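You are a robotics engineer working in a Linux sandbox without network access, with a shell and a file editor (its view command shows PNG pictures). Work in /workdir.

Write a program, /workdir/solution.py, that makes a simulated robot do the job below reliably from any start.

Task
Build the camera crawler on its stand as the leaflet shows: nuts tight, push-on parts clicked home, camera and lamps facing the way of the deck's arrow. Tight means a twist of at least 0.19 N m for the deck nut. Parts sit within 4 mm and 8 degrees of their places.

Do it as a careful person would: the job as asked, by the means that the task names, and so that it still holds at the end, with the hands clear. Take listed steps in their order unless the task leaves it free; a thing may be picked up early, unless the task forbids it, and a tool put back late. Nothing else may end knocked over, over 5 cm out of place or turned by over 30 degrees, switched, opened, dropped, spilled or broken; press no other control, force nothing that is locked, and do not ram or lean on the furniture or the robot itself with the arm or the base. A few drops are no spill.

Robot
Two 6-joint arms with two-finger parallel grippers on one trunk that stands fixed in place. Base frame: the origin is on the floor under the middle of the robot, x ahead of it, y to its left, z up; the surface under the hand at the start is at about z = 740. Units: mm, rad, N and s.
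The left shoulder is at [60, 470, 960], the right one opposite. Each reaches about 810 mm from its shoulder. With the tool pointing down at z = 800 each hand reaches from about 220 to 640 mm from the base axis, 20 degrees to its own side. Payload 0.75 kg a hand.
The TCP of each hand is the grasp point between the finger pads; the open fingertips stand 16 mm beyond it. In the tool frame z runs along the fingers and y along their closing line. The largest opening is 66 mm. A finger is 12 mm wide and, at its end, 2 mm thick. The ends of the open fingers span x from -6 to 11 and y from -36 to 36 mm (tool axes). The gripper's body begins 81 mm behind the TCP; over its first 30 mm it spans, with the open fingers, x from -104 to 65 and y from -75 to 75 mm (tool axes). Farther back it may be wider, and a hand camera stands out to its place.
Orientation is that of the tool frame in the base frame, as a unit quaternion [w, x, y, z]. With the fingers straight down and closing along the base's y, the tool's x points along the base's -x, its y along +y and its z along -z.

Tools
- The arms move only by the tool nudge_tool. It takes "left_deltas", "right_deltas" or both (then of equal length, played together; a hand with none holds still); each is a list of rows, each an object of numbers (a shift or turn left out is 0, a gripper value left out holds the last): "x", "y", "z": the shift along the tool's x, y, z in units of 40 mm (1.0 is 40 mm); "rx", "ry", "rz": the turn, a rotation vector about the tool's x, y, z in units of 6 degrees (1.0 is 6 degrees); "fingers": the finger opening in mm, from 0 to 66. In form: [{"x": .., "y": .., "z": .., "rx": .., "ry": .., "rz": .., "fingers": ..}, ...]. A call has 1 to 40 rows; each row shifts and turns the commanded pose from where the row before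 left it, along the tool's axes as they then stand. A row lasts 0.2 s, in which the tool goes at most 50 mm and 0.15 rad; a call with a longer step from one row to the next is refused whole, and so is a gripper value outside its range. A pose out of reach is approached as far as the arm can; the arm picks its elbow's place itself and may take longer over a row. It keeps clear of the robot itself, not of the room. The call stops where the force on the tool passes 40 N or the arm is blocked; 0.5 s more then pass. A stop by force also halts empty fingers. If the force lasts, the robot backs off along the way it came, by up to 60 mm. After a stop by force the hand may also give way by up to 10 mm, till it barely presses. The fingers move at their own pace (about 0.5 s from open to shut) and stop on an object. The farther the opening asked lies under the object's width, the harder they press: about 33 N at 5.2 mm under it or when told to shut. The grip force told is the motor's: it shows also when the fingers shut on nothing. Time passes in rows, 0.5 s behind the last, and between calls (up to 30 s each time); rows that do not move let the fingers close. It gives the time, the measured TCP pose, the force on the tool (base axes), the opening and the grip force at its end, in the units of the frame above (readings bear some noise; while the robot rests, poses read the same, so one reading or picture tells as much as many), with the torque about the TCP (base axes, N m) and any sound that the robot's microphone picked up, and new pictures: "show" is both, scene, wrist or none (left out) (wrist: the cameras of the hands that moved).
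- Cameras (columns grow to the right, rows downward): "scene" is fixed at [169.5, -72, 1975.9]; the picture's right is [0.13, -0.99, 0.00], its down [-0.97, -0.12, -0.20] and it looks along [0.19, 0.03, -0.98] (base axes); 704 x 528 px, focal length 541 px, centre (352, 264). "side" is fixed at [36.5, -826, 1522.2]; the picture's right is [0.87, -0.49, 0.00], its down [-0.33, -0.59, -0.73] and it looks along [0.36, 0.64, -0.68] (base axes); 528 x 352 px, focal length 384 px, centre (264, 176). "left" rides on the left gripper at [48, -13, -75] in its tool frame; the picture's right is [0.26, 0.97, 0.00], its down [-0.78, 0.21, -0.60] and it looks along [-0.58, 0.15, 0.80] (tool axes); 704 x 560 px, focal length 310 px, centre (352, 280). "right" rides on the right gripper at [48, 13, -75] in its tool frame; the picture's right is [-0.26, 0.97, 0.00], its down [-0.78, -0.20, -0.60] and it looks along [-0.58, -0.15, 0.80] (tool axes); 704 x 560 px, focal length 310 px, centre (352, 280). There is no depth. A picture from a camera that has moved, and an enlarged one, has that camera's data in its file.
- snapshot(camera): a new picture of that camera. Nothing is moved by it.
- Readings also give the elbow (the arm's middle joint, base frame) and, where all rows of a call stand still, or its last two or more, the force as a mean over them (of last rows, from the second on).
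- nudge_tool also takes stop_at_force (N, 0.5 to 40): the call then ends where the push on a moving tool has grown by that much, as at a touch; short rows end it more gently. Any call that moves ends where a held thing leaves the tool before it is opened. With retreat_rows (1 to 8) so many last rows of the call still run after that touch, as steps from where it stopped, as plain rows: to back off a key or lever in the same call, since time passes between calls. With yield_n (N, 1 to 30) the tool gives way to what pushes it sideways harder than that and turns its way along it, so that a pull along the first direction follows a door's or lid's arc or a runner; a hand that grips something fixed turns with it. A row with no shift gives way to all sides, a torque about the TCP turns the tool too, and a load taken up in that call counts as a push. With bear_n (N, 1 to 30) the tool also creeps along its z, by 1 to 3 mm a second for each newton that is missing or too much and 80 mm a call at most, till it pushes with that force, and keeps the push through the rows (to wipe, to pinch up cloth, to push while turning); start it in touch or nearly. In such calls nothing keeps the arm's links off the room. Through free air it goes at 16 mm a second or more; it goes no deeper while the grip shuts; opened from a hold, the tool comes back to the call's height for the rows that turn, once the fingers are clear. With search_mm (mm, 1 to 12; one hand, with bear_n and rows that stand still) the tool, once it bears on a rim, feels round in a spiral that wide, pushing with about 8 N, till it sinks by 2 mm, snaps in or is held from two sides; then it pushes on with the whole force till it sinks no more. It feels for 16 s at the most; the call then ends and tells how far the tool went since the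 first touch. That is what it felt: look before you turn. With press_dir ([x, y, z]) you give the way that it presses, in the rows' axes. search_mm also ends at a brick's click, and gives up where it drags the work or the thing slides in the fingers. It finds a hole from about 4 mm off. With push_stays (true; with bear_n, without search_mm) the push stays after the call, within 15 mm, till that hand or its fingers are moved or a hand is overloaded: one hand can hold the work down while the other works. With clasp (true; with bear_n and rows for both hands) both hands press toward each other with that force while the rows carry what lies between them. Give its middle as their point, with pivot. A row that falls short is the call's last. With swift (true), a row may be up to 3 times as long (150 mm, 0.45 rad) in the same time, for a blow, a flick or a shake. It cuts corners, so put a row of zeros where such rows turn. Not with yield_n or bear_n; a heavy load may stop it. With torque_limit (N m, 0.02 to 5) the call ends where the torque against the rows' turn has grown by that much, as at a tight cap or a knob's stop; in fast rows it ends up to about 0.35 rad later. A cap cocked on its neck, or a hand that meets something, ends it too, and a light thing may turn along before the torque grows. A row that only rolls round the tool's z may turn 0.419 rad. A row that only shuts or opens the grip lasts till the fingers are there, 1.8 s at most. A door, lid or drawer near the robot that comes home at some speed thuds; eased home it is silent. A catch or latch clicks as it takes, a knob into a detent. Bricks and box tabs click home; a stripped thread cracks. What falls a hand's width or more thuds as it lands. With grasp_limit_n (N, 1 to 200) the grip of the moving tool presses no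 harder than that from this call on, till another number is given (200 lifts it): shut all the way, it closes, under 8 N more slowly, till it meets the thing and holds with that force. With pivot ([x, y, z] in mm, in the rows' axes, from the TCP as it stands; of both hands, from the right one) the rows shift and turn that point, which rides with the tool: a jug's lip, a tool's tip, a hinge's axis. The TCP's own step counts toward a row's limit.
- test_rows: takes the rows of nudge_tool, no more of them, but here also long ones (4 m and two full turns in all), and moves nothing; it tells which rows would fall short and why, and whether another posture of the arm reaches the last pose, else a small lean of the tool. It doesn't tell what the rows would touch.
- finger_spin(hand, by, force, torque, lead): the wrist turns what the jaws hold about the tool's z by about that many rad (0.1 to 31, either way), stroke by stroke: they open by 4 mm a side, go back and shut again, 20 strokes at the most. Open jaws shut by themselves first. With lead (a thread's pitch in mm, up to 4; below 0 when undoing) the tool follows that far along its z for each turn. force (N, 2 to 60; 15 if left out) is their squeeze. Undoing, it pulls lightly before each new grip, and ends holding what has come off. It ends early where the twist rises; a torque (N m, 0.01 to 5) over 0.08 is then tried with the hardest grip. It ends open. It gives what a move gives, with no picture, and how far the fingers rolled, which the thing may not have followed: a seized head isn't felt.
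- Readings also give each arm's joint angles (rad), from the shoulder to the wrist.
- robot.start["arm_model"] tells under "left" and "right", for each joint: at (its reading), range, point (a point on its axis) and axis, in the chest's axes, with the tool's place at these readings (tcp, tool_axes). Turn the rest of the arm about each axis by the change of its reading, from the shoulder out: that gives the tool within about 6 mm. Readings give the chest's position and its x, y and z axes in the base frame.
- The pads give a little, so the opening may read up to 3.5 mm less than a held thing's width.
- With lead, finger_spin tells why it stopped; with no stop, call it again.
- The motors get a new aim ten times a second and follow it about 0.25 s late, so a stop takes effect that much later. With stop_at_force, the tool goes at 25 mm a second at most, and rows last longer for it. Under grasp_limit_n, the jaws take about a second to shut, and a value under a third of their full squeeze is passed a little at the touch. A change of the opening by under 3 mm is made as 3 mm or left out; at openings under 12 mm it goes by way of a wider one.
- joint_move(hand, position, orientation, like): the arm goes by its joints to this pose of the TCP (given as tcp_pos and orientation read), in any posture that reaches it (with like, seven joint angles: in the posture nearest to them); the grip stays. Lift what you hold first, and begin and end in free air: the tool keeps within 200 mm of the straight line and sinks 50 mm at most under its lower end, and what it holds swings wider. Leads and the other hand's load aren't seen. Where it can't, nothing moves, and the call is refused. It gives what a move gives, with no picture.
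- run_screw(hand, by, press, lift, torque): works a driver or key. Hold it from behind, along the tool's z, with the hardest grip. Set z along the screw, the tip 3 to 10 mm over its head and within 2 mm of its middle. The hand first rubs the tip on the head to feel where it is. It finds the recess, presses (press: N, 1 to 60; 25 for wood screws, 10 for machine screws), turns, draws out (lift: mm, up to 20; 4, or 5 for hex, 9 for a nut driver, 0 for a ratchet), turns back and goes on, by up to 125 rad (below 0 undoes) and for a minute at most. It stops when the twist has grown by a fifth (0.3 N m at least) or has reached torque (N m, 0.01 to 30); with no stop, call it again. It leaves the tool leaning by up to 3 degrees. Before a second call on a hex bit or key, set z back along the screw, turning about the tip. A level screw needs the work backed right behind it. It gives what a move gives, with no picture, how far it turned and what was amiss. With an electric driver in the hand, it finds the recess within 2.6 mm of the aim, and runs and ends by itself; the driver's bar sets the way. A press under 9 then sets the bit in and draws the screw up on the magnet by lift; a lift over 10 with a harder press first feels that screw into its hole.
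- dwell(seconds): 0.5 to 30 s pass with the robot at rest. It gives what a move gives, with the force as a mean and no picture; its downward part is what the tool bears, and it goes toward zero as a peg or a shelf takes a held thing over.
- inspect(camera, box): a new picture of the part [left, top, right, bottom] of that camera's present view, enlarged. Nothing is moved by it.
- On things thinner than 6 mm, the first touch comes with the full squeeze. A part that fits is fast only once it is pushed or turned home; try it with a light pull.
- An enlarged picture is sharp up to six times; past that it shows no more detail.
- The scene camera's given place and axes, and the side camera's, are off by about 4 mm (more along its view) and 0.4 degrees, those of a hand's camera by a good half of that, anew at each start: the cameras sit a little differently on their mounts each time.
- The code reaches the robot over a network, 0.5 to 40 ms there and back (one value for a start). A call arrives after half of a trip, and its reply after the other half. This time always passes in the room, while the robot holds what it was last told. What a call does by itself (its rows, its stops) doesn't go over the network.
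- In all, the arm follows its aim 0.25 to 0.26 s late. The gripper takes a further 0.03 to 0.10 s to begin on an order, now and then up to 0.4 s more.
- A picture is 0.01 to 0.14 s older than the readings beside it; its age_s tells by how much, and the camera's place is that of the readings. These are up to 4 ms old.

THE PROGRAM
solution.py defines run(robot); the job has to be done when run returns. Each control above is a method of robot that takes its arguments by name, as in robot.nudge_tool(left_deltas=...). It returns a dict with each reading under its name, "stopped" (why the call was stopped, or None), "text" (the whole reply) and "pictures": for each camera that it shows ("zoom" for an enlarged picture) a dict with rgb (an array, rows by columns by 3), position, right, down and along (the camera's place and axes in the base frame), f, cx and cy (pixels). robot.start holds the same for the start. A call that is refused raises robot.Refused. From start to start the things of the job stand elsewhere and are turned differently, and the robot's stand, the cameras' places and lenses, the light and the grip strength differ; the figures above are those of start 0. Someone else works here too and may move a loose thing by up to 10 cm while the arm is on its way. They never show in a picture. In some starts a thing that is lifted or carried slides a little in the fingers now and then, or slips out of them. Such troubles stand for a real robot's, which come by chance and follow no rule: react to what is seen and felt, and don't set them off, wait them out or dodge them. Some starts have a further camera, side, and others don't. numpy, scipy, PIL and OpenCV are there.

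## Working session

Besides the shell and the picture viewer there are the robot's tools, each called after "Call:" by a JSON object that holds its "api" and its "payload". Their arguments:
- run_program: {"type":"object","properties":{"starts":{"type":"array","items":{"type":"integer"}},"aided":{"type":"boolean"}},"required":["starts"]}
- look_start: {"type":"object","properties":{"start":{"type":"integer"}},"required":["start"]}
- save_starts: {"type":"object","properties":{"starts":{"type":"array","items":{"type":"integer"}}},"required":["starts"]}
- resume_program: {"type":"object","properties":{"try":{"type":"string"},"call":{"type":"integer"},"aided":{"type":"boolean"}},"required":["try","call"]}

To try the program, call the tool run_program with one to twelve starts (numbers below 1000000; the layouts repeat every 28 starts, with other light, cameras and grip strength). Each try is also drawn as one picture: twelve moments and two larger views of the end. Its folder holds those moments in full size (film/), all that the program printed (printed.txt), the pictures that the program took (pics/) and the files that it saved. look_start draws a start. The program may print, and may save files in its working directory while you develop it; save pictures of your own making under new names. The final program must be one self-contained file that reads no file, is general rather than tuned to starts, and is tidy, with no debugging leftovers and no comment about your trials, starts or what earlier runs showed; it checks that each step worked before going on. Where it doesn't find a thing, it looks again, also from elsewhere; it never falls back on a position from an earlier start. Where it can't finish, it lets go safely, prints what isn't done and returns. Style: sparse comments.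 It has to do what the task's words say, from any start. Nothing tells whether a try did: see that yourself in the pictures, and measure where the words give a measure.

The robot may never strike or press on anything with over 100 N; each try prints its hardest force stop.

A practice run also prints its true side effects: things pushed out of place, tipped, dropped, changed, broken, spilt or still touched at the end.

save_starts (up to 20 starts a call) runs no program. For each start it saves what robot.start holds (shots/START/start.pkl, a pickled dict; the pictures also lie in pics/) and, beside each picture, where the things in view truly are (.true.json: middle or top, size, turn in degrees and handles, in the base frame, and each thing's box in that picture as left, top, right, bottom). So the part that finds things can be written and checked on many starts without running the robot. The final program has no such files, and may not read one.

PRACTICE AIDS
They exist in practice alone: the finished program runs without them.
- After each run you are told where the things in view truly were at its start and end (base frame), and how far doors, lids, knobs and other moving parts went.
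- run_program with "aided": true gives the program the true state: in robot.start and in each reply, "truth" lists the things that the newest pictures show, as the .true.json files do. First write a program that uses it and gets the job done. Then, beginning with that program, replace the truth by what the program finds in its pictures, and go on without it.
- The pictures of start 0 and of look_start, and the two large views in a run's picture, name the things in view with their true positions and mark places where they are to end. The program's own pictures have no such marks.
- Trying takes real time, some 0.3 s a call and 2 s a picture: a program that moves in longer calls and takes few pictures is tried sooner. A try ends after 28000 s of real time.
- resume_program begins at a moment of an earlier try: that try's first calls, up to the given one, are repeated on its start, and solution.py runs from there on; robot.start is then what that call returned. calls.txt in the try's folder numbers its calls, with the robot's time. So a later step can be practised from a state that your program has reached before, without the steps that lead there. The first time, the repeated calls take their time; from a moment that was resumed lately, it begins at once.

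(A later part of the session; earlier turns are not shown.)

```bash
cd /workdir/dev; sed -n 286,512p p8_job.py
```

```text
        terrain = Terrain(self.things(arm.load))
        points = np.vstack([finger_points(round(arm.width)), BODY, apply(arm.hold, arm.load.shape.skin)])
        if self.shown(arm, hover, base) > 130:
            yield hover
        poses = [raised(arm, shift(x, y) @ hover, 20) for x, y in grid(*[(-110, -55, 0, 55, 110)] * 2)]
        poses = [T for T in poses if terrain.room(apply(T, points), 18) > 15 and np.isfinite(strain(arm, T))]
        yield from sorted(poses, key=lambda T: norm(gap(T, hover)[:3]) - min(self.shown(arm, T, base), 300))[:2]

    def vantage(self, thing, taken):
        """The arm and pose with the best slanting view of the thing; its line of sight joins those that were taken."""
        terrain, choices = Terrain(self.things()), []
        for arm in self.arms:
            poses, costs = viewpoints(arm, terrain, thing.middle, np.add((110, 160, 260), thing.shape.reach))
            eyes = poses @ arm.mount
            sights = unit(eyes[:, :3, 3] - thing.middle)
            costs = 0.5 * costs + 12 * (sights[:, 2] - 0.75) ** 2 + np.linalg.norm(eyes[:, :3, 3] - thing.middle, axis=1) / 100
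            costs += np.linalg.norm(poses[:, :3, 3] - arm.pose[:3, 3], axis=1) / 200 + sum(4 * (sights @ s > 0.85) for s in taken)
            for _ in range(min(6, len(costs))):
                i = costs.argmin()
                choices.append((costs[i] - 3 * np.log(self.shown(arm, poses[i], thing) + 1), arm, poses[i], sights[i]))
                costs += 3 * (sights @ sights[i] > 0.93)
        if not choices:
            return None, None
        _, arm, pose, sight = min(choices, key=lambda c: c[0])
        taken.append(sight)
        return arm, pose

    def look_at_seat(self, seat, sights):
        """How the part lies over this seat, seen from other sides than the sights so far; None if it isn't there."""
        best, there = Fit(None, 0.25, 0, None), False
        base = next((s for s in self.seats if s.kind is DECK and s.done), seat.base)
        for _ in range(3):
            arm, pose = self.vantage(seat, sights)
            if not arm:
                break
            self.travel(arm, pose, WIDEST)
            there |= self.look_at_crawler(arm, base, 4)
            view = self.picture(arm, seat, seat.depth)
            others, fits = self.around(view, seat), []
            for height in np.linspace(0, seat.depth, 4):
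                tilts = [turn(axis, a) for axis in (EX, EY) for a in (-12, 12) if 0 < height < seat.depth]
                for S in [np.eye(4)] + tilts:
                    T = seat.T @ shift(z=height)
                    fits.append(seek(view, seat.shape, T @ S, spread((1.2, 1.2, 4), (5, 5, 2) if height else 2), others, 3))
                if fits[0].score > 0.6:
                    break
            found = max(fits, key=lambda f: f.score * (1.1 if f is fits[0] else 1) * (f.count > 15))
            trace("fit", "seated", view, seat, found, gap(seat.T, found.T))  #D
            best = max(best, found._replace(T=inv(seat.T) @ found.T), key=lambda f: f.score)
            if best.score > 0.45:
                return best.T
        if not there:
            raise Trouble("the crawler is not where it was")
        return best.T


class Job(Eyes):
    calibrated = laid_out = False
    target = last_hold = None

    def over(self, arm, tool, least, opening=WIDEST):
        """A pose well above the tool pose, with a good view of what is there."""
        tool = tool @ shift(z=-20)
        points = apply(tool, np.vstack([finger_points(opening), BODY]))
        return raised(arm, tool, max(least, 12 - Terrain(self.things(arm.load)).room(points, 6)))

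    def approach(self, thing, plan):
        """Bring a hand over the thing and measure it, till the plan holds; gives the route and the tool's pose for the grip."""
        sights = []
        for attempt in range(6):
            route = plan()
            if route:
                arm, pose = route.pick.arm, self.over(route.pick.arm, route.pick.tool, 25 + thing.shape.reach / 2)
            elif len(sights) < 2:
                arm, pose = self.vantage(thing, sights)
            else:
                break
            before = thing.T
            if arm:
                self.travel(arm, pose, WIDEST)
            if not arm or not self.look(arm, thing):
                self.loose.remove(thing)
                self.ghosts.append(thing.middle)
                raise Trouble(f"the {thing.kind.name} is not where it was")
            step = thing.T @ inv(before)
            if not thing.sure and not attempt:
                self.make_sure(arm, thing)
            elif route and norm(gap(before, thing.T) * (1, 1, 1, 50, 50, 50)) < 5:
                part, tool = step @ route.pick.part, step @ route.pick.tool
                cost, opening = access(Terrain(self.things(thing)), thing.kind, route.pick.grip, part, tool)
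                if np.isfinite(cost + strain(arm, tool)):
                    return route, route.pick._replace(part=part, tool=tool), opening
        if not self.in_the_way(thing, 0):
            self.loose.remove(thing)
        raise Trouble(f"the {thing.kind.name} can't be got at")

    def pinch(self, arm, tool, opening, width):
        up = way_up(tool)
        height = (arm.pose[:3, 3] - tool[:3, 3]) @ up
        arm.line(raised(arm, frame(30 * up) @ tool, max(height - 30, 0)), opening=opening)
        arm.reach(frame(30 * up) @ tool, 1.0, 3)
        for height in (18, 8, 0):
            for _ in range(2):
                arm.line(frame(height * up) @ tool)
                if (arm.pose[:3, 3] - tool[:3, 3]) @ up < height + 3.5:
                    break
            else:
                raise Trouble("the fingers met something")
        arm.reach(tool, 1.0, 1)
        arm.grip(0)
        trace("pinch", arm.width, width, gap(tool, arm.pose))  #D
        if not width - 4.5 < arm.width < width + 6:
            raise Trouble("the grip missed")

    def take(self, thing, plan):
        route, pick, opening = self.approach(thing, plan)
        arm, kind = pick.arm, thing.kind
        self.last_hold = kind, pick.hold
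        self.pinch(arm, pick.tool, opening, kind.widths[pick.grip])
        arm.load, arm.pick, arm.hold, arm.plainness = thing, pick, inv(kind.grips[pick.grip]), 0.45
        arm.line(frame(30 * way_up(pick.tool)) @ pick.tool)
        arm.line(raised(arm, arm.pose, 25))
        self.check_hold(arm, 4)
        if arm.width > kind.widths[pick.grip] + 3:
            raise Trouble(f"the {kind.name} is askew in the fingers")
        return route

    def check_hold(self, arm, mm):
        if not arm.holding:
            raise Trouble(f"the {arm.load.kind.name} slipped out")
        self.look_in_hand(arm, mm)
        if norm(rotvec(arm.hold @ arm.load.kind.grips[arm.pick.grip])) > 1.2:
            raise Trouble(f"the {arm.load.kind.name} is held the wrong way round")

    def let_go(self, arm):
        thing, tool = arm.load, arm.pose
        thing.T = tool @ arm.hold
        opening = access(Terrain(self.things(thing)), thing.kind, arm.pick.grip, thing.T, tool, True)[1]
        arm.grip(opening)
        arm.load = None
        self.withdraw(arm)

    def withdraw(self, arm):
        tool = arm.pose
        for height in (6, 30):
            arm.line(frame(height * way_up(tool)) @ tool)
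        arm.line(raised(arm, arm.pose, 20))
        arm.anchor()

    def lay(self, arm, T):
        thing = arm.load
        self.travel(arm, raised(arm, T @ inv(arm.hold), 30))
        if not arm.holding:
            raise Trouble(f"the {thing.kind.name} slipped out")
        self.look_in_hand(arm, 3)

        def goal(height):
            return shift(z=height) @ T @ inv(arm.hold)

        arm.reach(goal(8), 1.5, 2)
        arm.line(goal(-0.5), free=False)
        self.let_go(arm)
        thing.T = T

    def drag(self):
        """Tow the stand to its station by one of its tabs."""
        stand, tab = self.stand, self.tow[0]
        before = stand.T
        leg = best_tow(self.arms, Terrain(self.things(stand)), self.stand_way(), tab)
        if leg is None:
            raise Trouble("the stand can't be got at")
        arm, grip, path = leg
        self.travel(arm, self.over(arm, path[0], 60), WIDEST)
        if not self.look(arm, stand):
            raise Trouble("the stand is not where it was")
        hold, width = inv(before) @ path[0], STAND.widths[grip]
        self.pinch(arm, stand.T @ hold, width + 22, width)
        with suppress(Trouble):
            self.haul(arm, hold, apply(path[-1], PAD)[:2])
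        arm.bias = arm.sag
        arm.line(arm.pose, free=False)
        arm.grip(width + 22)
        arm.line(frame(25 * way_up(arm.pose)) @ arm.pose)
        self.travel(arm, self.over(arm, stand.T @ hold, 60), WIDEST)
        if not self.look(arm, stand):
            raise Trouble("the stand was lost from view")
        if norm(apply(stand.T, tab)[:2] - self.tow[1]) < 15:
            self.tow = None
            self.plan_for(STAND.twin_near(stand.T, self.station.T))
            astray = self.tows < 2 and self.snags()
        else:
            astray = norm(apply(stand.T, tab) - apply(path[-1], PAD)) > 20
        if astray:
            self.station = self.tow = None
            self.tows += 1

    def haul(self, arm, hold, goal):
        """Draw the pinched tab to the goal, stride by stride, leaning as far ahead as the soft joints need."""
        stand, tab, width, gone = self.stand, self.tow[0], arm.width, []
        ahead = unit(np.r_[goal - apply(arm.pose, PAD)[:2], 0])
        arm.bias = arm.sag + arm.give(11 * ahead, PAD)
        while (goal - apply(arm.pose, PAD)[:2]) @ ahead[:2] > 4:
            before = arm.pose
            arm.bias = arm.sag + np.clip(arm.bias - arm.sag, -MOST_GIVE, MOST_GIVE)
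            arm.line(towing_way(stand.T, tab, goal)[1] @ hold)
            gone.append((arm.pose - before)[:3, 3] @ ahead)
            trace("drag", gap(stand.T @ hold, arm.pose), arm.force, arm.width, gone[-1], ((arm.bias - arm.sag) * 1e3).round())  #D
            if arm.width < width - 4 or len(gone) > 5 and sum(gone[-4:]) < 5:
                raise Trouble("the stand does not follow")
            stand.T = towed(stand.T, tab, apply(arm.pose, PAD)[None, :2])[0]
            view, pin = arm.picture().shrunk(2), apply(stand.T, tab)
            found = max((fit([view], STAND.shape, stand.T, spread((6, 6, 0.5), (0.3, 0.3, 8)), self.around(view, stand),
                             start=frame(pin) @ turn(EZ, a) @ frame(-pin) @ stand.T) for a in (0, -4, 4, -8, 8)), key=lambda f: f.score)
            trace("fit", "tow", view, stand, found)  #D
            if found.score > 0.25:
                stand.T = levelled(found.T)

    def set_up(self):
        view = self.survey()
        if self.missing(STAND) or self.missing(RACK) + self.missing(BOARD) > 1:
            raise Trouble("the stand and the kit can't be found")
        self.calibrate(view)
        self.calibrated = True

    def put_aside(self, part, seats, away_from=None):
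        """Lay the part ready for one of the seats; tells whether there was a way."""
        for _ in range(7):
```

```bash
cd /workdir/dev; cat p7_plan.py | head -300
```

```text
# ---------------------------------------------------------------- planning

RELAY = 7.0
SWING = 95.0
TABS = np.array([(i * 44, j * 32.4, 54.4) for i, j in grid(BOTH, BOTH)])
SKEWS = (0, -15, 15, -30, 30)
HELD_ABOVE = {BUMPER: 14.0, NUT: 6.0}


class Seat(Thing):
    """A part in its place on the crawler; depth is how far it goes into what takes it."""

    def __init__(self, step, kind, base, place, depth):
        super().__init__(kind, base.T @ place)
        self.on_stand = place if base.on_stand is None else base.on_stand @ place
        self.step, self.base, self.depth = step, base, depth
        self.push_on, self.filled, self.fast, self.done = 6 < step < 10, False, False, False

    @property
    def entry(self):
        return self.T @ shift(z=HELD_ABOVE.get(self.kind, 0))


def seats_on(stand):
    chassis = Seat(2, CHASSIS, stand, shift(z=46), 10)
    deck = Seat(5, DECK, chassis, shift(z=43.8), 17.5)
    return [chassis,
            *(Seat(3, WHEEL, chassis, shift(i * 78, j * 25, 24) @ turn(EZ, 90 - 90 * j), 16) for i in BOTH for j in BOTH),
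            Seat(4, BATTERY, chassis, shift(z=27.5), 12),
            *(Seat(4, BUMPER, chassis, shift(i * 113, 0, 10), 15.5) for i in BOTH),
            deck,
            *(Seat(6, NUT, deck, shift(i * 50, 0, 4), 13.5) for i in BOTH),
            Seat(7, RECEIVER, deck, shift(-83, 0, 16), 6),
            Seat(7, CAMERA, deck, shift(z=4), 18),
            *(Seat(8, LAMP, deck, shift(82, j * 30, 4), 11) for j in BOTH),
            *(Seat(9, ANTENNA, deck, shift(-86, j * 38, 4), 11.5) for j in BOTH),
            *(Seat(10, BAR, deck, shift(0, j * 40, 4), 11.2) for j in BOTH)]


def block_points(xs, ys, zs, pitch):
    axes = [np.linspace(a, b, 2 + int(abs(b - a) / pitch)) for a, b in (xs, ys, zs)]
    points = np.array(list(itertools.product(*axes)))
    return points[((points == points.min(0)) | (points == points.max(0))).any(1)]


BLOCKS = (((-28, 28), (-76, 76), (-112, -81)), ((28, 66), (-30, 30), (-115, -62)),
          ((-106, -55), (-26, 26), (-153, -92)), ((-40, 40), (-40, 40), (-235, -112)))
BODY = np.vstack([block_points(*block, pitch) for block, pitch in zip(BLOCKS, (14, 14, 14, 22))])
BODY_CORNERS = np.vstack([block_points(*block, 55) for block in BLOCKS])


@lru_cache
def finger_points(opening):
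    points = []
    for back in (0, 3, 6, 10, 14, 19, 25, 32, 40, 50, 60, 72, 84, 96):
        xs = np.linspace(max(-1.6 - 0.37 * back, -27), min(9 + 0.2 * back, 23) + 10 * (55 < back < 75), 4 + back // 14)
        ys = np.linspace(min(0.09 * back, 5), min(1.6 + 0.47 * back, 28), 2 + back // 25)
        points += [(x, s * (opening / 2 + y), 16.5 - back) for x in xs for y in ys for s in BOTH]
    return np.array(points)


def spread_out(poses, points):
    return points @ np.swapaxes(poses[..., :3, :3], -1, -2) + poses[..., None, :3, 3]


def crowding(terrain, tools, opening):
    """The cost of how near the gripper comes to the terrain in these poses; infinite where it does more than brush it."""
    fingers, body = spread_out(tools, finger_points(round(opening))), spread_out(tools, BODY)
    least = terrain.room(fingers, 1)
    cost = np.where((least > -0.6) & (terrain.room(body, 9) > 4), 6.0 * (least < 1.2), np.inf)
    return cost + 2.0 * (terrain.room(fingers, 3) < 1.2) + 0.6 * (terrain.room(fingers, 6) < 1.2) + (terrain.room(body, 18) < 12)


def strain(arm, tools, lift=0.0):
    """The cost of the arm's posture for these poses; infinite where it can't take them, or can't rise so far from them."""
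    q = inverse(arm.side, tools) - arm.offsets
    bend, wrist = q[..., 2] - ELBOW_BEND, q[..., 4]
    tilt = np.arccos(np.clip(-tools[..., 2, 2], -1, 1))
    cost = 2.2 * tilt ** 2 + 30 * np.maximum(0.6 - bend, 0) ** 2 + 25 * np.maximum(0.6 - wrist, 0) ** 2 + 0.02 * q[..., 5] ** 2
    able = (bend > 0.3) & (bend < 2.45) & (wrist > 0.3) & (wrist < 2.05) & (np.abs(q[..., 3]) < 2) & (np.abs(q[..., 5]) < 2.92)
    if lift:
        q = inverse(arm.side, shift(z=lift) @ tools) - arm.offsets
        able &= (q[..., 2] - ELBOW_BEND > 0.22) & (q[..., 4] > 0.22) & (np.abs(q[..., 5]) < 3)
    return np.where(able, cost, np.inf)


def raised(arm, T, height):
    """The pose lifted, and drawn in or stood up as far as the arm then needs."""
    T = shift(z=height) @ T
    out = unit((T[:3, 3] - shoulder(arm.side)) * (1, 1, 0))
    for _ in range(60):
        q = inverse(arm.side, T) - arm.offsets
        if not q[2] - ELBOW_BEND > 0.28:
            T = frame(-4 * out) @ T
        elif q[4] < 0.28 or abs(q[3]) > 2.1:
            T = moved(T, np.r_[0, 0, 0, np.cross(EZ, out) * 0.04])
        else:
            break
    return T


@lru_cache(maxsize=None)
def clears(kind, hold, opening, up):
    """Whether the open gripper, at this pose on the thing, clears the thing itself, also on its way up."""
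    points = apply(np.reshape(hold, (4, 4)), np.vstack([finger_points(opening), BODY]))
    points = np.vstack([points + h * unit(up) for h in ((0, 8, 18, 30, 50) if any(up) else (0,))])
    points = points[np.linalg.norm(points - kind.shape.middle, axis=1) < kind.shape.reach + 3]
    return bool(len(points) == 0 or kind.shape.distance(points).min() > 0.9)


@lru_cache
def sound_grips(kind):
    return np.array([clears(kind, tuple(T.ravel()), round(width + 3), (0, 0, 0)) for T, width in zip(kind.grips, kind.widths)])


def way_up(tool):
    """The way out of a grip: upward, square to the closing line."""
    return unit(EZ - tool[2, 1] * tool[:3, 1])


def grips_at(kind, places, skews=(0,)):
    """For each way to hold a thing at these places from above: the place, the grip, the thing's pose, the tool's and a cost.
    Skewed fingers turn the thing as they shut."""
    parts = (np.array(places).reshape(-1, 1, 4, 4) @ kind.twins).reshape(-1, 4, 4)
    rise = np.einsum("pi,gij->pgj", parts[:, 2, :3], kind.grips[:, :3, :3])
    p, g = np.nonzero((rise[..., 2] < 0.1) & (np.abs(rise[..., 1]) < 0.62) & sound_grips(kind))
    p, g, skew = np.repeat(p, len(skews)), np.repeat(g, len(skews)), np.tile(skews, len(p))
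    tools = parts[p] @ kind.grips[g] @ frame(PAD)
    tools[:, :3, :3] = Rotation.from_rotvec(np.outer(skew * DEG, EZ)).as_matrix() @ tools[:, :3, :3]
    tools = tools @ frame(-PAD)
    corners = np.array([(x, y, z) for xs, ys, z in (((-1.6, 9), (-12, 12), 16.5), ((-28, 66), (-30, 30), -62),
                                                    ((-106, 28), (-30, 30), -92)) for x, y in grid(xs, ys)])
    k = (tools[:, 2, :3] @ corners.T + tools[:, 2, 3:]).min(1, initial=1e9) > TABLE + 1.5
    costs = 6 * tools[:, 2, 1] ** 2 + kind.grip_costs[g] + (skew / 14) ** 2
    return p[k] // len(kind.twins), g[k], parts[p[k]], tools[k], costs[k]


def access(terrain, kind, grip, part, tool, letting_go=False):
    """The cost of getting the open gripper to that grip or away from it, and the opening to do it with."""
    hold, up = tuple((inv(part) @ tool).round(2).ravel()), tuple(np.round(4 * way_up(tool) @ part[:3, :3]))
    poses, best = np.array([tool, frame(30 * way_up(tool)) @ tool]), (np.inf, WIDEST)
    for spare, cost in ((14, 0), (24, 0.1), (7, 0.7), (3.4, 1.5))[:3 + letting_go]:
        opening = round(min(WIDEST, kind.widths[grip] + spare))
        if cost < best[0]:
            cost += crowding(terrain, poses, opening).max()
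            if cost < best[0] and clears(kind, hold, opening, up):
                best = cost, opening
    return best


Option = namedtuple("Option", "arm grip hold part tool")


class Options:
    """The ways in which the arms could hold a thing at some places, with costs that are checked when needed."""

    def __init__(self, arms, kind, places, terrain, seated=False, skews=(0,)):
        self.arms, self.kind, self.terrain, self.seated = arms, kind, terrain, seated
        place, grip, part, tool, costs = grips_at(kind, places, skews)
        costs = np.array([strain(arm, tool, 30) for arm in arms]) + costs
        k = np.flatnonzero(np.isfinite(costs).any(0))
        costs[:, k[terrain.room(spread_out(tool[k], BODY_CORNERS), 9) <= 4]] = np.inf
        self.arm, k = np.nonzero(np.isfinite(costs))
        self.place, self.grip, self.part, self.tool = place[k], grip[k], part[k], tool[k]
        self.cost, self.checked = costs[self.arm, k], np.zeros(len(k), bool)
        self.hold = self.arm * len(kind.grips) + self.grip

    def check(self, i):
        """Add the cost of crowding to that option, once; tells whether it rose."""
        if self.checked[i]:
            return False
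        extra = access(self.terrain, self.kind, self.grip[i], self.part[i], self.tool[i], self.seated)[0]
        self.cost[i] += extra
        self.checked[i] = True
        return extra > 0

    def least(self):
        while len(self.cost) and self.check(self.cost.argmin()):
            pass
        return self.cost.min(initial=np.inf)

    def by_hold(self):
        for i in np.flatnonzero(self.cost < self.least() + RELAY):
            self.check(i)
        return least_by(self.hold, len(self.arms) * len(self.kind.grips), self.cost)[0]

    def __getitem__(self, i):
        return Option(self.arms[self.arm[i]], self.grip[i], self.hold[i], self.part[i], self.tool[i])


def least_by(group, count, costs):
    """For each group its least cost and the index that has it."""
    best, which = np.full(count, np.inf), np.zeros(count, int)
    np.minimum.at(best, group, costs)
    k = np.flatnonzero(costs == best[group])
    which[group[k]] = k
    return best, which


Route = namedtuple("Route", "cost pick put relays")


def best_route(start, goal, last=None, earlier=None, relays=(0,)):
    """The cheapest chain of grips from start to goal, by way of so many places: the last, and earlier ones. Gives its first leg."""
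    holds = len(start.arms) * len(start.kind.grips)
    between = [None, last] + [earlier or last] * max(relays)
    relays = [n for n in relays if all(len(options.cost) for options in between[1:n + 1])]
    while len(start.cost) and relays:
        levels, rests = [least_by(goal.hold, holds, goal.cost)], [None]
        for way in between[1:max(relays) + 1]:
            rests.append(least_by(way.place, way.place.max() + 1, way.cost + levels[-1][0][way.hold]))
            levels.append(least_by(way.hold, holds, RELAY + way.cost + rests[-1][0][way.place]))
        totals = np.array([start.cost + levels[n][0][start.hold] for n in relays])
        n, i = np.unravel_index(totals.argmin(), totals.shape)
        if not np.isfinite(totals[n, i]):
            break
        links, hold = [(start, i)], start.hold[i]
        for level in range(relays[n], 0, -1):
            down = levels[level][1][hold]
            up = rests[level][1][between[level].place[down]]
            links += [(between[level], down), (between[level], up)]
            hold = between[level].hold[up]
        links.append((goal, levels[0][1][hold]))
        if not any([options.check(k) for options, k in links]):
            return Route(totals[n, i], start[i], links[1][0][links[1][1]], relays[n])
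    return None


def cost_of(route):
    return route.cost if route else 100.0


def free_places(arms, kind, terrain, ground, many=False):
    """Poses on clear, level ground in which a thing of that kind can be put down: some for both arms, some roomy for each."""
    def clearance(free):
        return 4 * cv2.distanceTransform(free.astype(np.uint8), cv2.DIST_L2, 5)

    radius = max(np.linalg.norm(apply(rest, kind.shape.skin)[:, :2], axis=1).max() for rest in kind.lays)
    heights, spots = cv2.dilate(terrain.heights, np.ones((3, 3)))[::4, ::4], []
    for level in (TABLE, TABLE + 9):
        flat, roomy = clearance((np.abs(heights - level) < 1) & ground[::4, ::4]), clearance(heights < level + 10)
        spots += [(*(AREA_LO + (4 * i, 4 * j)), level, flat[i, j], roomy[i, j]) for i, j in np.argwhere(flat > radius + 6)
                  if i % (3 - many) == j % (3 - many) == 0]
    if not spots:
        return []
    spots, picked = np.array(spots), []
    far = np.array([np.linalg.norm(spots[:, :2] - shoulder(arm.side)[:2], axis=1) for arm in arms])
    tight = 2 * np.maximum(radius + 20 - spots[:, 3], 0) + 2 * np.maximum(radius + 45 - spots[:, 4], 0)
    for cost, count in ((far.max(0), 7), *((np.abs(d - 450) + 0.1 * far.max(0) - np.minimum(spots[:, 4], 130), 4) for d in far)):
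        cost = cost + tight / (1 + 3 * many)
        for _ in range(count * (1 + 2 * many)):
            picked.append(spots[cost.argmin(), :3])
            cost[np.linalg.norm(spots[:, :2] - picked[-1][:2], axis=1) < 60 - 30 * many] += 1000
    ways = []
    for way in (S @ rest for rest in kind.lays for S in spins(30)):
        if not ways or np.abs((way @ kind.twins)[:, None, :3, :3] - np.array(ways)[:, :3, :3]).max((2, 3)).min() > 0.02:
            ways.append(way)
    return [frame(spot) @ way for spot in picked for way in ways]


def clear_path(arm, terrain, goal, opening):
    """Joint waypoints to the goal pose that keep the hand and its load off the terrain."""
    points = np.vstack([finger_points(round(max(opening, arm.width)))[::3], BODY])
    if arm.load:
        points = np.vstack([points, apply(arm.hold, arm.load.shape.skin[::3])])

    def room(a, b):
        n = 2 + int(np.abs((b - a) * (550, 500, 450, 250, 250, 120)).max() / 12)
        return terrain.room(spread_out(np.array([forward(arm.side, q) for q in np.linspace(a, b, n)]), points), 18).min()

    ends, best = ((arm.pose, arm.q), (goal, arm.solve(goal))), (-np.inf, None)
    for level in (0, 830, 870, 910, 950, 1000, 1060, 1130):
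        ups = [inverse(arm.side, raised(arm, T, level - T[2, 3])) if level > T[2, 3] + 8 else q for T, q in ends]
        if not np.isnan(ups).any():
            path = [up for up, (_, q) in zip(ups, ends) if up is not q] + [ends[1][1]]
            best = max(best, (room(*ups), path), key=lambda b: b[0])
            if best[0] > 22:
                break
    if best[0] < -5:
        raise Trouble("there is no clear path")
    return best[1]


def towed(T, tab, goals):
    """The stand's poses when that tab is drawn straight to each of the goals; it swings round like a trailer."""
    lever, ways = complex(*(T[:3, :3] @ tab)[:2]), (goals - apply(T, tab)[:2]) @ (1, 1j)
    before = np.angle(ways / lever)
    after = 2 * np.arctan(np.tan(before / 2) * np.exp(-abs(ways * lever) / (SWING ** 2 + abs(lever) ** 2)))
    poses = np.tile(T, (len(goals), 1, 1))
    poses[:, :3, :3] = Rotation.from_rotvec(np.outer(before - after, EZ)).as_matrix() @ T[:3, :3]
    poses[:, :2, 3] = goals - (poses[:, :3, :3] @ tab)[:, :2]
    return poses


def towing_way(T, tab, goal):
    start = apply(T, tab)[:2]
    return towed(T, tab, np.linspace(start, goal, 2 + int(norm(goal - start) / 20)))
```

```bash
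cd /workdir/dev; sed -n 301,530p p7_plan.py
```

```text
def best_tow(arms, terrain, way, tab):
    """The arm, the grip and the tool's poses that draw the stand farthest along that way; None if it can't be brought to its end."""
    best = (np.inf, None)
    for _, grip, pose, tool, cost in zip(*grips_at(STAND, way[:1])):
        path = way @ inv(way[0]) @ tool
        for arm in arms if norm(apply(tool, PAD) - apply(way[0], tab)) < 5 else ():
            out = (path[:, :2, 3] - shoulder(arm.side)[:2]) @ (1, 1j)
            costs = cost + strain(arm, path, 25) + 3 * ((out / (out[-1] - out[0] + 1e-6)).imag * abs(out[-1] - out[0]) * abs(out) / 580 ** 2) ** 2
            costs[1:][np.abs(np.diff(inverse(arm.side, path)[:, 5])) > 1] = np.inf
            if np.isfinite(costs[:2]).all():
                costs += access(terrain, STAND, grip, pose, tool)[0] + crowding(terrain, path, STAND.widths[grip] + 12)
                n = np.isfinite(np.cumsum(costs)).sum()
                if n >= min(4, len(way)):
                    best = min(best, (costs[:n].mean() + 20 * (1 - n / len(way)) + 5 * (n < len(way)), (arm, grip, path[:n])),
                               key=lambda b: b[0])
    done = best[1] and len(best[1][2])
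    return best[1] if done and (done == len(way) or best_tow(arms, terrain, way[done - 1:], tab)) else None


def within(poses, points, xs, ys):
    """For each pose, whether any of the points lies over the rectangle of these half sizes round it."""
    local = (points[:, :2] - poses[:, None, :2, 3]) @ poses[:, :2, :2]
    return (np.abs(local) < (xs, ys)).all(-1).any(-1)


def good_stations(bench):
    """Poses of the stand in which the arms can build the crawler with little handling, the best first, each with the tow that gets it there."""
    arms, stand, terrain = bench.arms, bench.stand, bench.terrain_of_fixtures()
    goals = np.array(grid(range(250, 640, 18), range(-320, 400, 18)), float)
    stations = np.concatenate([[stand.T], *(towed(stand.T, tab, goals) for tab in TABS)])
    tabs = np.r_[TABS[:1], np.repeat(TABS, len(goals), 0)]
    foot = spread_out(stations, np.array([(x, y, 0) for x, y in grid(np.linspace(-85, 85, 9), (-48, 0, 48))]))
    free = (terrain.under(foot, 12) < TABLE + 1).all(1) & lookup(cv2.erode(bench.ground, np.ones((41, 41))), foot).all(1)
    free &= stations[:, 0, 3] - np.abs(stations[:, 0, :2]) @ (125, 70) > TRUNK_FRONT + 30
    free[0] = True
    stations, tabs = stations[free], tabs[free]
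    ways = stations[:, :3, 3] - stand.T[:3, 3]
    pushed = np.maximum(-(ways * (tabs @ stand.T[:3, :3].T)).sum(1), 0) / 55
    costs = np.tile(np.r_[0, 4 + 4 * bench.tows + np.linalg.norm(ways[1:], axis=1) / 100 + pushed[1:] / 25], 2)
    stations, tabs = np.r_[stations, stations @ turn(EZ, 180)], np.r_[tabs, tabs]
    picks = {}
    for part in bench.parts:
        pick = bench.ways_to_take(part, bench.things()).by_hold()
        spots = bench.places(part.kind, bench.things())
        again = np.minimum(least_by(spots.hold, len(pick), spots.cost)[0], 20)
        picks.setdefault(part.kind, []).append(np.minimum(pick, RELAY + again + min(pick.min(), 10)))
        outline_points = apply(part.T, part.shape.skin[::1 + len(part.shape.skin) // 40])
        costs += (0.8 * RELAY + 30 * (pick.min() > 10)) * within(stations, outline_points, 150, 105)
    model = Thing(STAND, shift(500, 0, TABLE))
    seats = seats_on(model)
    for n, seat in enumerate(seats):
        built = Terrain([model, *seats[:n]])
        _, grips, poses, tools, fixed = grips_at(seat.kind, [seat.entry])
        fixed += [access(built, seat.kind, *option, True)[0] if option[2][2, 2] < (-0.99 if seat.kind is NUT else -0.45) else np.inf
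                  for option in zip(grips, poses, tools)]
        k, best = np.isfinite(fixed), np.full((len(picks.get(seat.kind, [0])), len(stations)), 100.0)
        for arm, holds in zip(arms, np.split(np.array(picks.get(seat.kind, [np.zeros(2 * len(seat.kind.grips))])), 2, 1)):
            for tool, grip, cost in zip(inv(model.T) @ tools[k], grips[k], fixed[k]):
                best = np.minimum(best, strain(arm, stations @ tool, 30) + cost + holds[:, grip, None])
        costs += best.mean(0)
    rim = np.array([(x, y, 0) for x, y in grid(np.linspace(-85, 85, 18), (-48, 48))])
    offered = []
    for i in np.argsort(costs):
        if any(norm(gap(stations[i], T) * (1, 1, 1, 100, 100, 100)) < 35 for T in offered):
            continue
        way = towing_way(stand.T, tabs[i], apply(stations[i % (len(tabs) // 2)], tabs[i])[:2])
        stays = i % (len(tabs) // 2) == 0
        if stays or (terrain.under(spread_out(way[2:], rim), 4) < TABLE + 1).all() and best_tow(arms, terrain, way, tabs[i]):
            trace("station", stations[i], costs[i], costs.min())  #D
            offered.append(stations[i])
            yield stations[i], None if stays else (tabs[i], apply(way[-1], tabs[i])[:2])


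class Bench:
    """What stands where on the table, and the ways to get each part to its seat."""

    def __init__(self, arms):
        self.arms, self.loose, self.seats, self.station, self.tow, self.ground = arms, [], [], None, None, None
        self.tows = 0
        self.shunned = {kind: np.zeros(len(arms) * len(kind.grips)) for kind in KINDS}

    @property
    def stand(self):
        return next(t for t in self.loose if t.kind is STAND)

    @property
    def parts(self):
        return [t for t in self.loose if t.kind not in (*FIXTURES, STAND)]

    def things(self, *but):
        return [t for t in self.loose + [s for s in self.seats if s.filled] if t not in but]

    def terrain_of_fixtures(self):
        return Terrain([t for t in self.loose if t.kind in FIXTURES])

    def missing(self, kind):
        return kind.count - sum(t.kind is kind for t in self.things())

    def empty_seats(self, kind):
        return [s for s in self.seats if s.kind is kind and not s.filled]

    def plan_for(self, T):
        self.station = Thing(STAND, T)
        self.seats = seats_on(self.station)

    def move_crawler(self, T):
        self.stand.T = self.station.T = T
        for seat in self.seats:
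            seat.T = T @ seat.on_stand

    def stand_way(self):
        return towing_way(self.stand.T, *self.tow) if self.tow else self.stand.T[None]

    def at_step(self, step):
        """What will stand on the table when that step begins."""
        gone = {STAND} | {s.kind for s in self.seats if s.step < step}
        return [t for t in self.loose if t.kind not in gone] + [self.station] + [s for s in self.seats if s.filled or s.step < step]

    def ways_to_take(self, part, things):
        terrain = Terrain([t for t in things if t is not part])
        options = Options(self.arms, part.kind, [part.T], terrain)
        if options.least() > 2.5 and part.kind not in (NUT, ANTENNA, BAR):
            options = Options(self.arms, part.kind, [part.T], terrain, skews=SKEWS)
        options.cost += self.shunned[part.kind][options.hold]
        return options

    def places(self, kind, things, away_from=None, many=False):
        terrain, ground = Terrain(things), self.ground.copy()
        if away_from:
            cv2.circle(ground, (away_from.middle[:2] - AREA_LO).astype(int)[::-1].tolist(), 230, 0, -1)
        return Options(self.arms, kind, free_places(self.arms, kind, terrain, ground, many), terrain)

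    def goal(self, seats):
        return Options(self.arms, seats[0].kind, [s.entry for s in seats], Terrain(self.at_step(seats[0].step)), True)

    def routes(self, parts, seats, things):
        """For each of the parts the best way to each of the seats, with these things standing round."""
        goals, between, table = [self.goal([seat]) for seat in seats], None, []
        for part in parts:
            start = self.ways_to_take(part, things)
            table.append([best_route(start, goal) for goal in goals])
            for n, goal in enumerate(goals):
                if cost_of(table[-1][n]) > RELAY + 1:
                    between = between or self.places(part.kind, [t for t in things if [t] != parts])
                    table[-1][n] = best_route(start, goal, between, relays=range(5))
                if table[-1][n] is None and len(parts) == len(seats) == 1:
                    table[-1][n] = best_route(start, goal, self.places(part.kind, [t for t in things if t is not part], many=True), relays=range(5))
        return table

    def pairs(self, kind, things):
        """Which loose part of that kind goes on which empty seat, and its route; the easiest first."""
        parts, seats = [t for t in self.parts if t.kind is kind], self.empty_seats(kind)
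        table = self.routes(parts, seats, things)
        chosen = zip(*linear_sum_assignment(np.reshape([cost_of(r) for row in table for r in row], (len(parts), len(seats)))))
        return sorted(((parts[i], seats[j], table[i][j]) for i, j in chosen), key=lambda pair: cost_of(pair[2]))

    def way_aside(self, part, seats, away_from=None):
        """The route by which the part can be laid ready for one of the seats, clear of the crawler and of the stand's way."""
        now = self.things(part)
        later = now + [Thing(STAND, T) for T in self.stand_way()] + [self.station] + [s for s in self.seats if s.step <= seats[0].step]
        start, places = self.ways_to_take(part, now), self.places(part.kind, later, away_from)
        route = best_route(start, self.goal(seats), places, self.places(part.kind, now), range(1, 6))
        if route is None and self.in_the_way(part, 0):
            route = best_route(start, places)
        return route

    def blockers(self, part):
        """The few loose parts that keep the hands from a good grip on this one."""
        def cost(without):
            return self.ways_to_take(part, self.things(*without)).least()

        near = [t for t in self.parts if t is not part and norm(t.middle - part.middle) < 330]
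        enough = cost(near) + 6
        if cost(()) <= enough:
            return []
        for thing in sorted(near, key=lambda t: (t.kind not in (ANTENNA, BAR), -norm(t.middle - part.middle))):
            if cost([t for t in near if t is not thing]) <= enough:
                near.remove(thing)
        return near

    def in_the_way(self, part, step):
        """Whether the stand, or the crawler up to that step, would meet the part."""
        way, points = self.stand_way(), apply(part.T, part.shape.skin)
        return bool(len(way) > 2 and within(way, points, 99, 62).any() or within(way[-1:], points, 100, 60).any()
                    or step > 2 and (Terrain([s for s in self.seats if s.step <= step]).under(points, 12) > TABLE + 1).any())

    def forecast(self):
        """For each part the step, the seat and the route that it will have when its turn comes."""
        for kind, step in {s.kind: s.step for s in self.seats if not s.filled}.items():
            for pair in self.pairs(kind, self.at_step(step) + [s for s in self.seats if s.step == step > 2]):
                yield step, *pair

    def snags(self):
        """How many parts would have no way to their seats, even if laid ready beforehand."""
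        def aside(part, seat):
            route = self.way_aside(part, [seat])
            return route and route.relays

        return sum(not (route and not self.in_the_way(part, step) or aside(part, seat))
                   for step, part, seat, route in self.forecast() if self.ways_to_take(part, self.things()).least() < np.inf)

    def choose_station(self):
        tried = []
        for T, self.tow in itertools.islice(good_stations(self), 5):
            self.plan_for(T)
            tried.append((self.snags(), T, self.tow))
            if not tried[-1][0]:
                break
        trace("say", "snags", [t[0] for t in tried])  #D
        _, T, self.tow = min(tried, key=lambda t: t[0])
        self.plan_for(T)

    def misplaced(self):
        """The parts, with their seats, that are in the way or are better moved before the crawler takes up the room."""
        found = []
        for step, part, seat, route in self.forecast():
            if self.in_the_way(part, step):
                found.insert(0, (part, seat))
            elif route is None or route.cost > 2 * RELAY and cost_of(self.way_aside(part, [seat])) < route.cost - 3:
                found.append((part, seat))
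        return found
```

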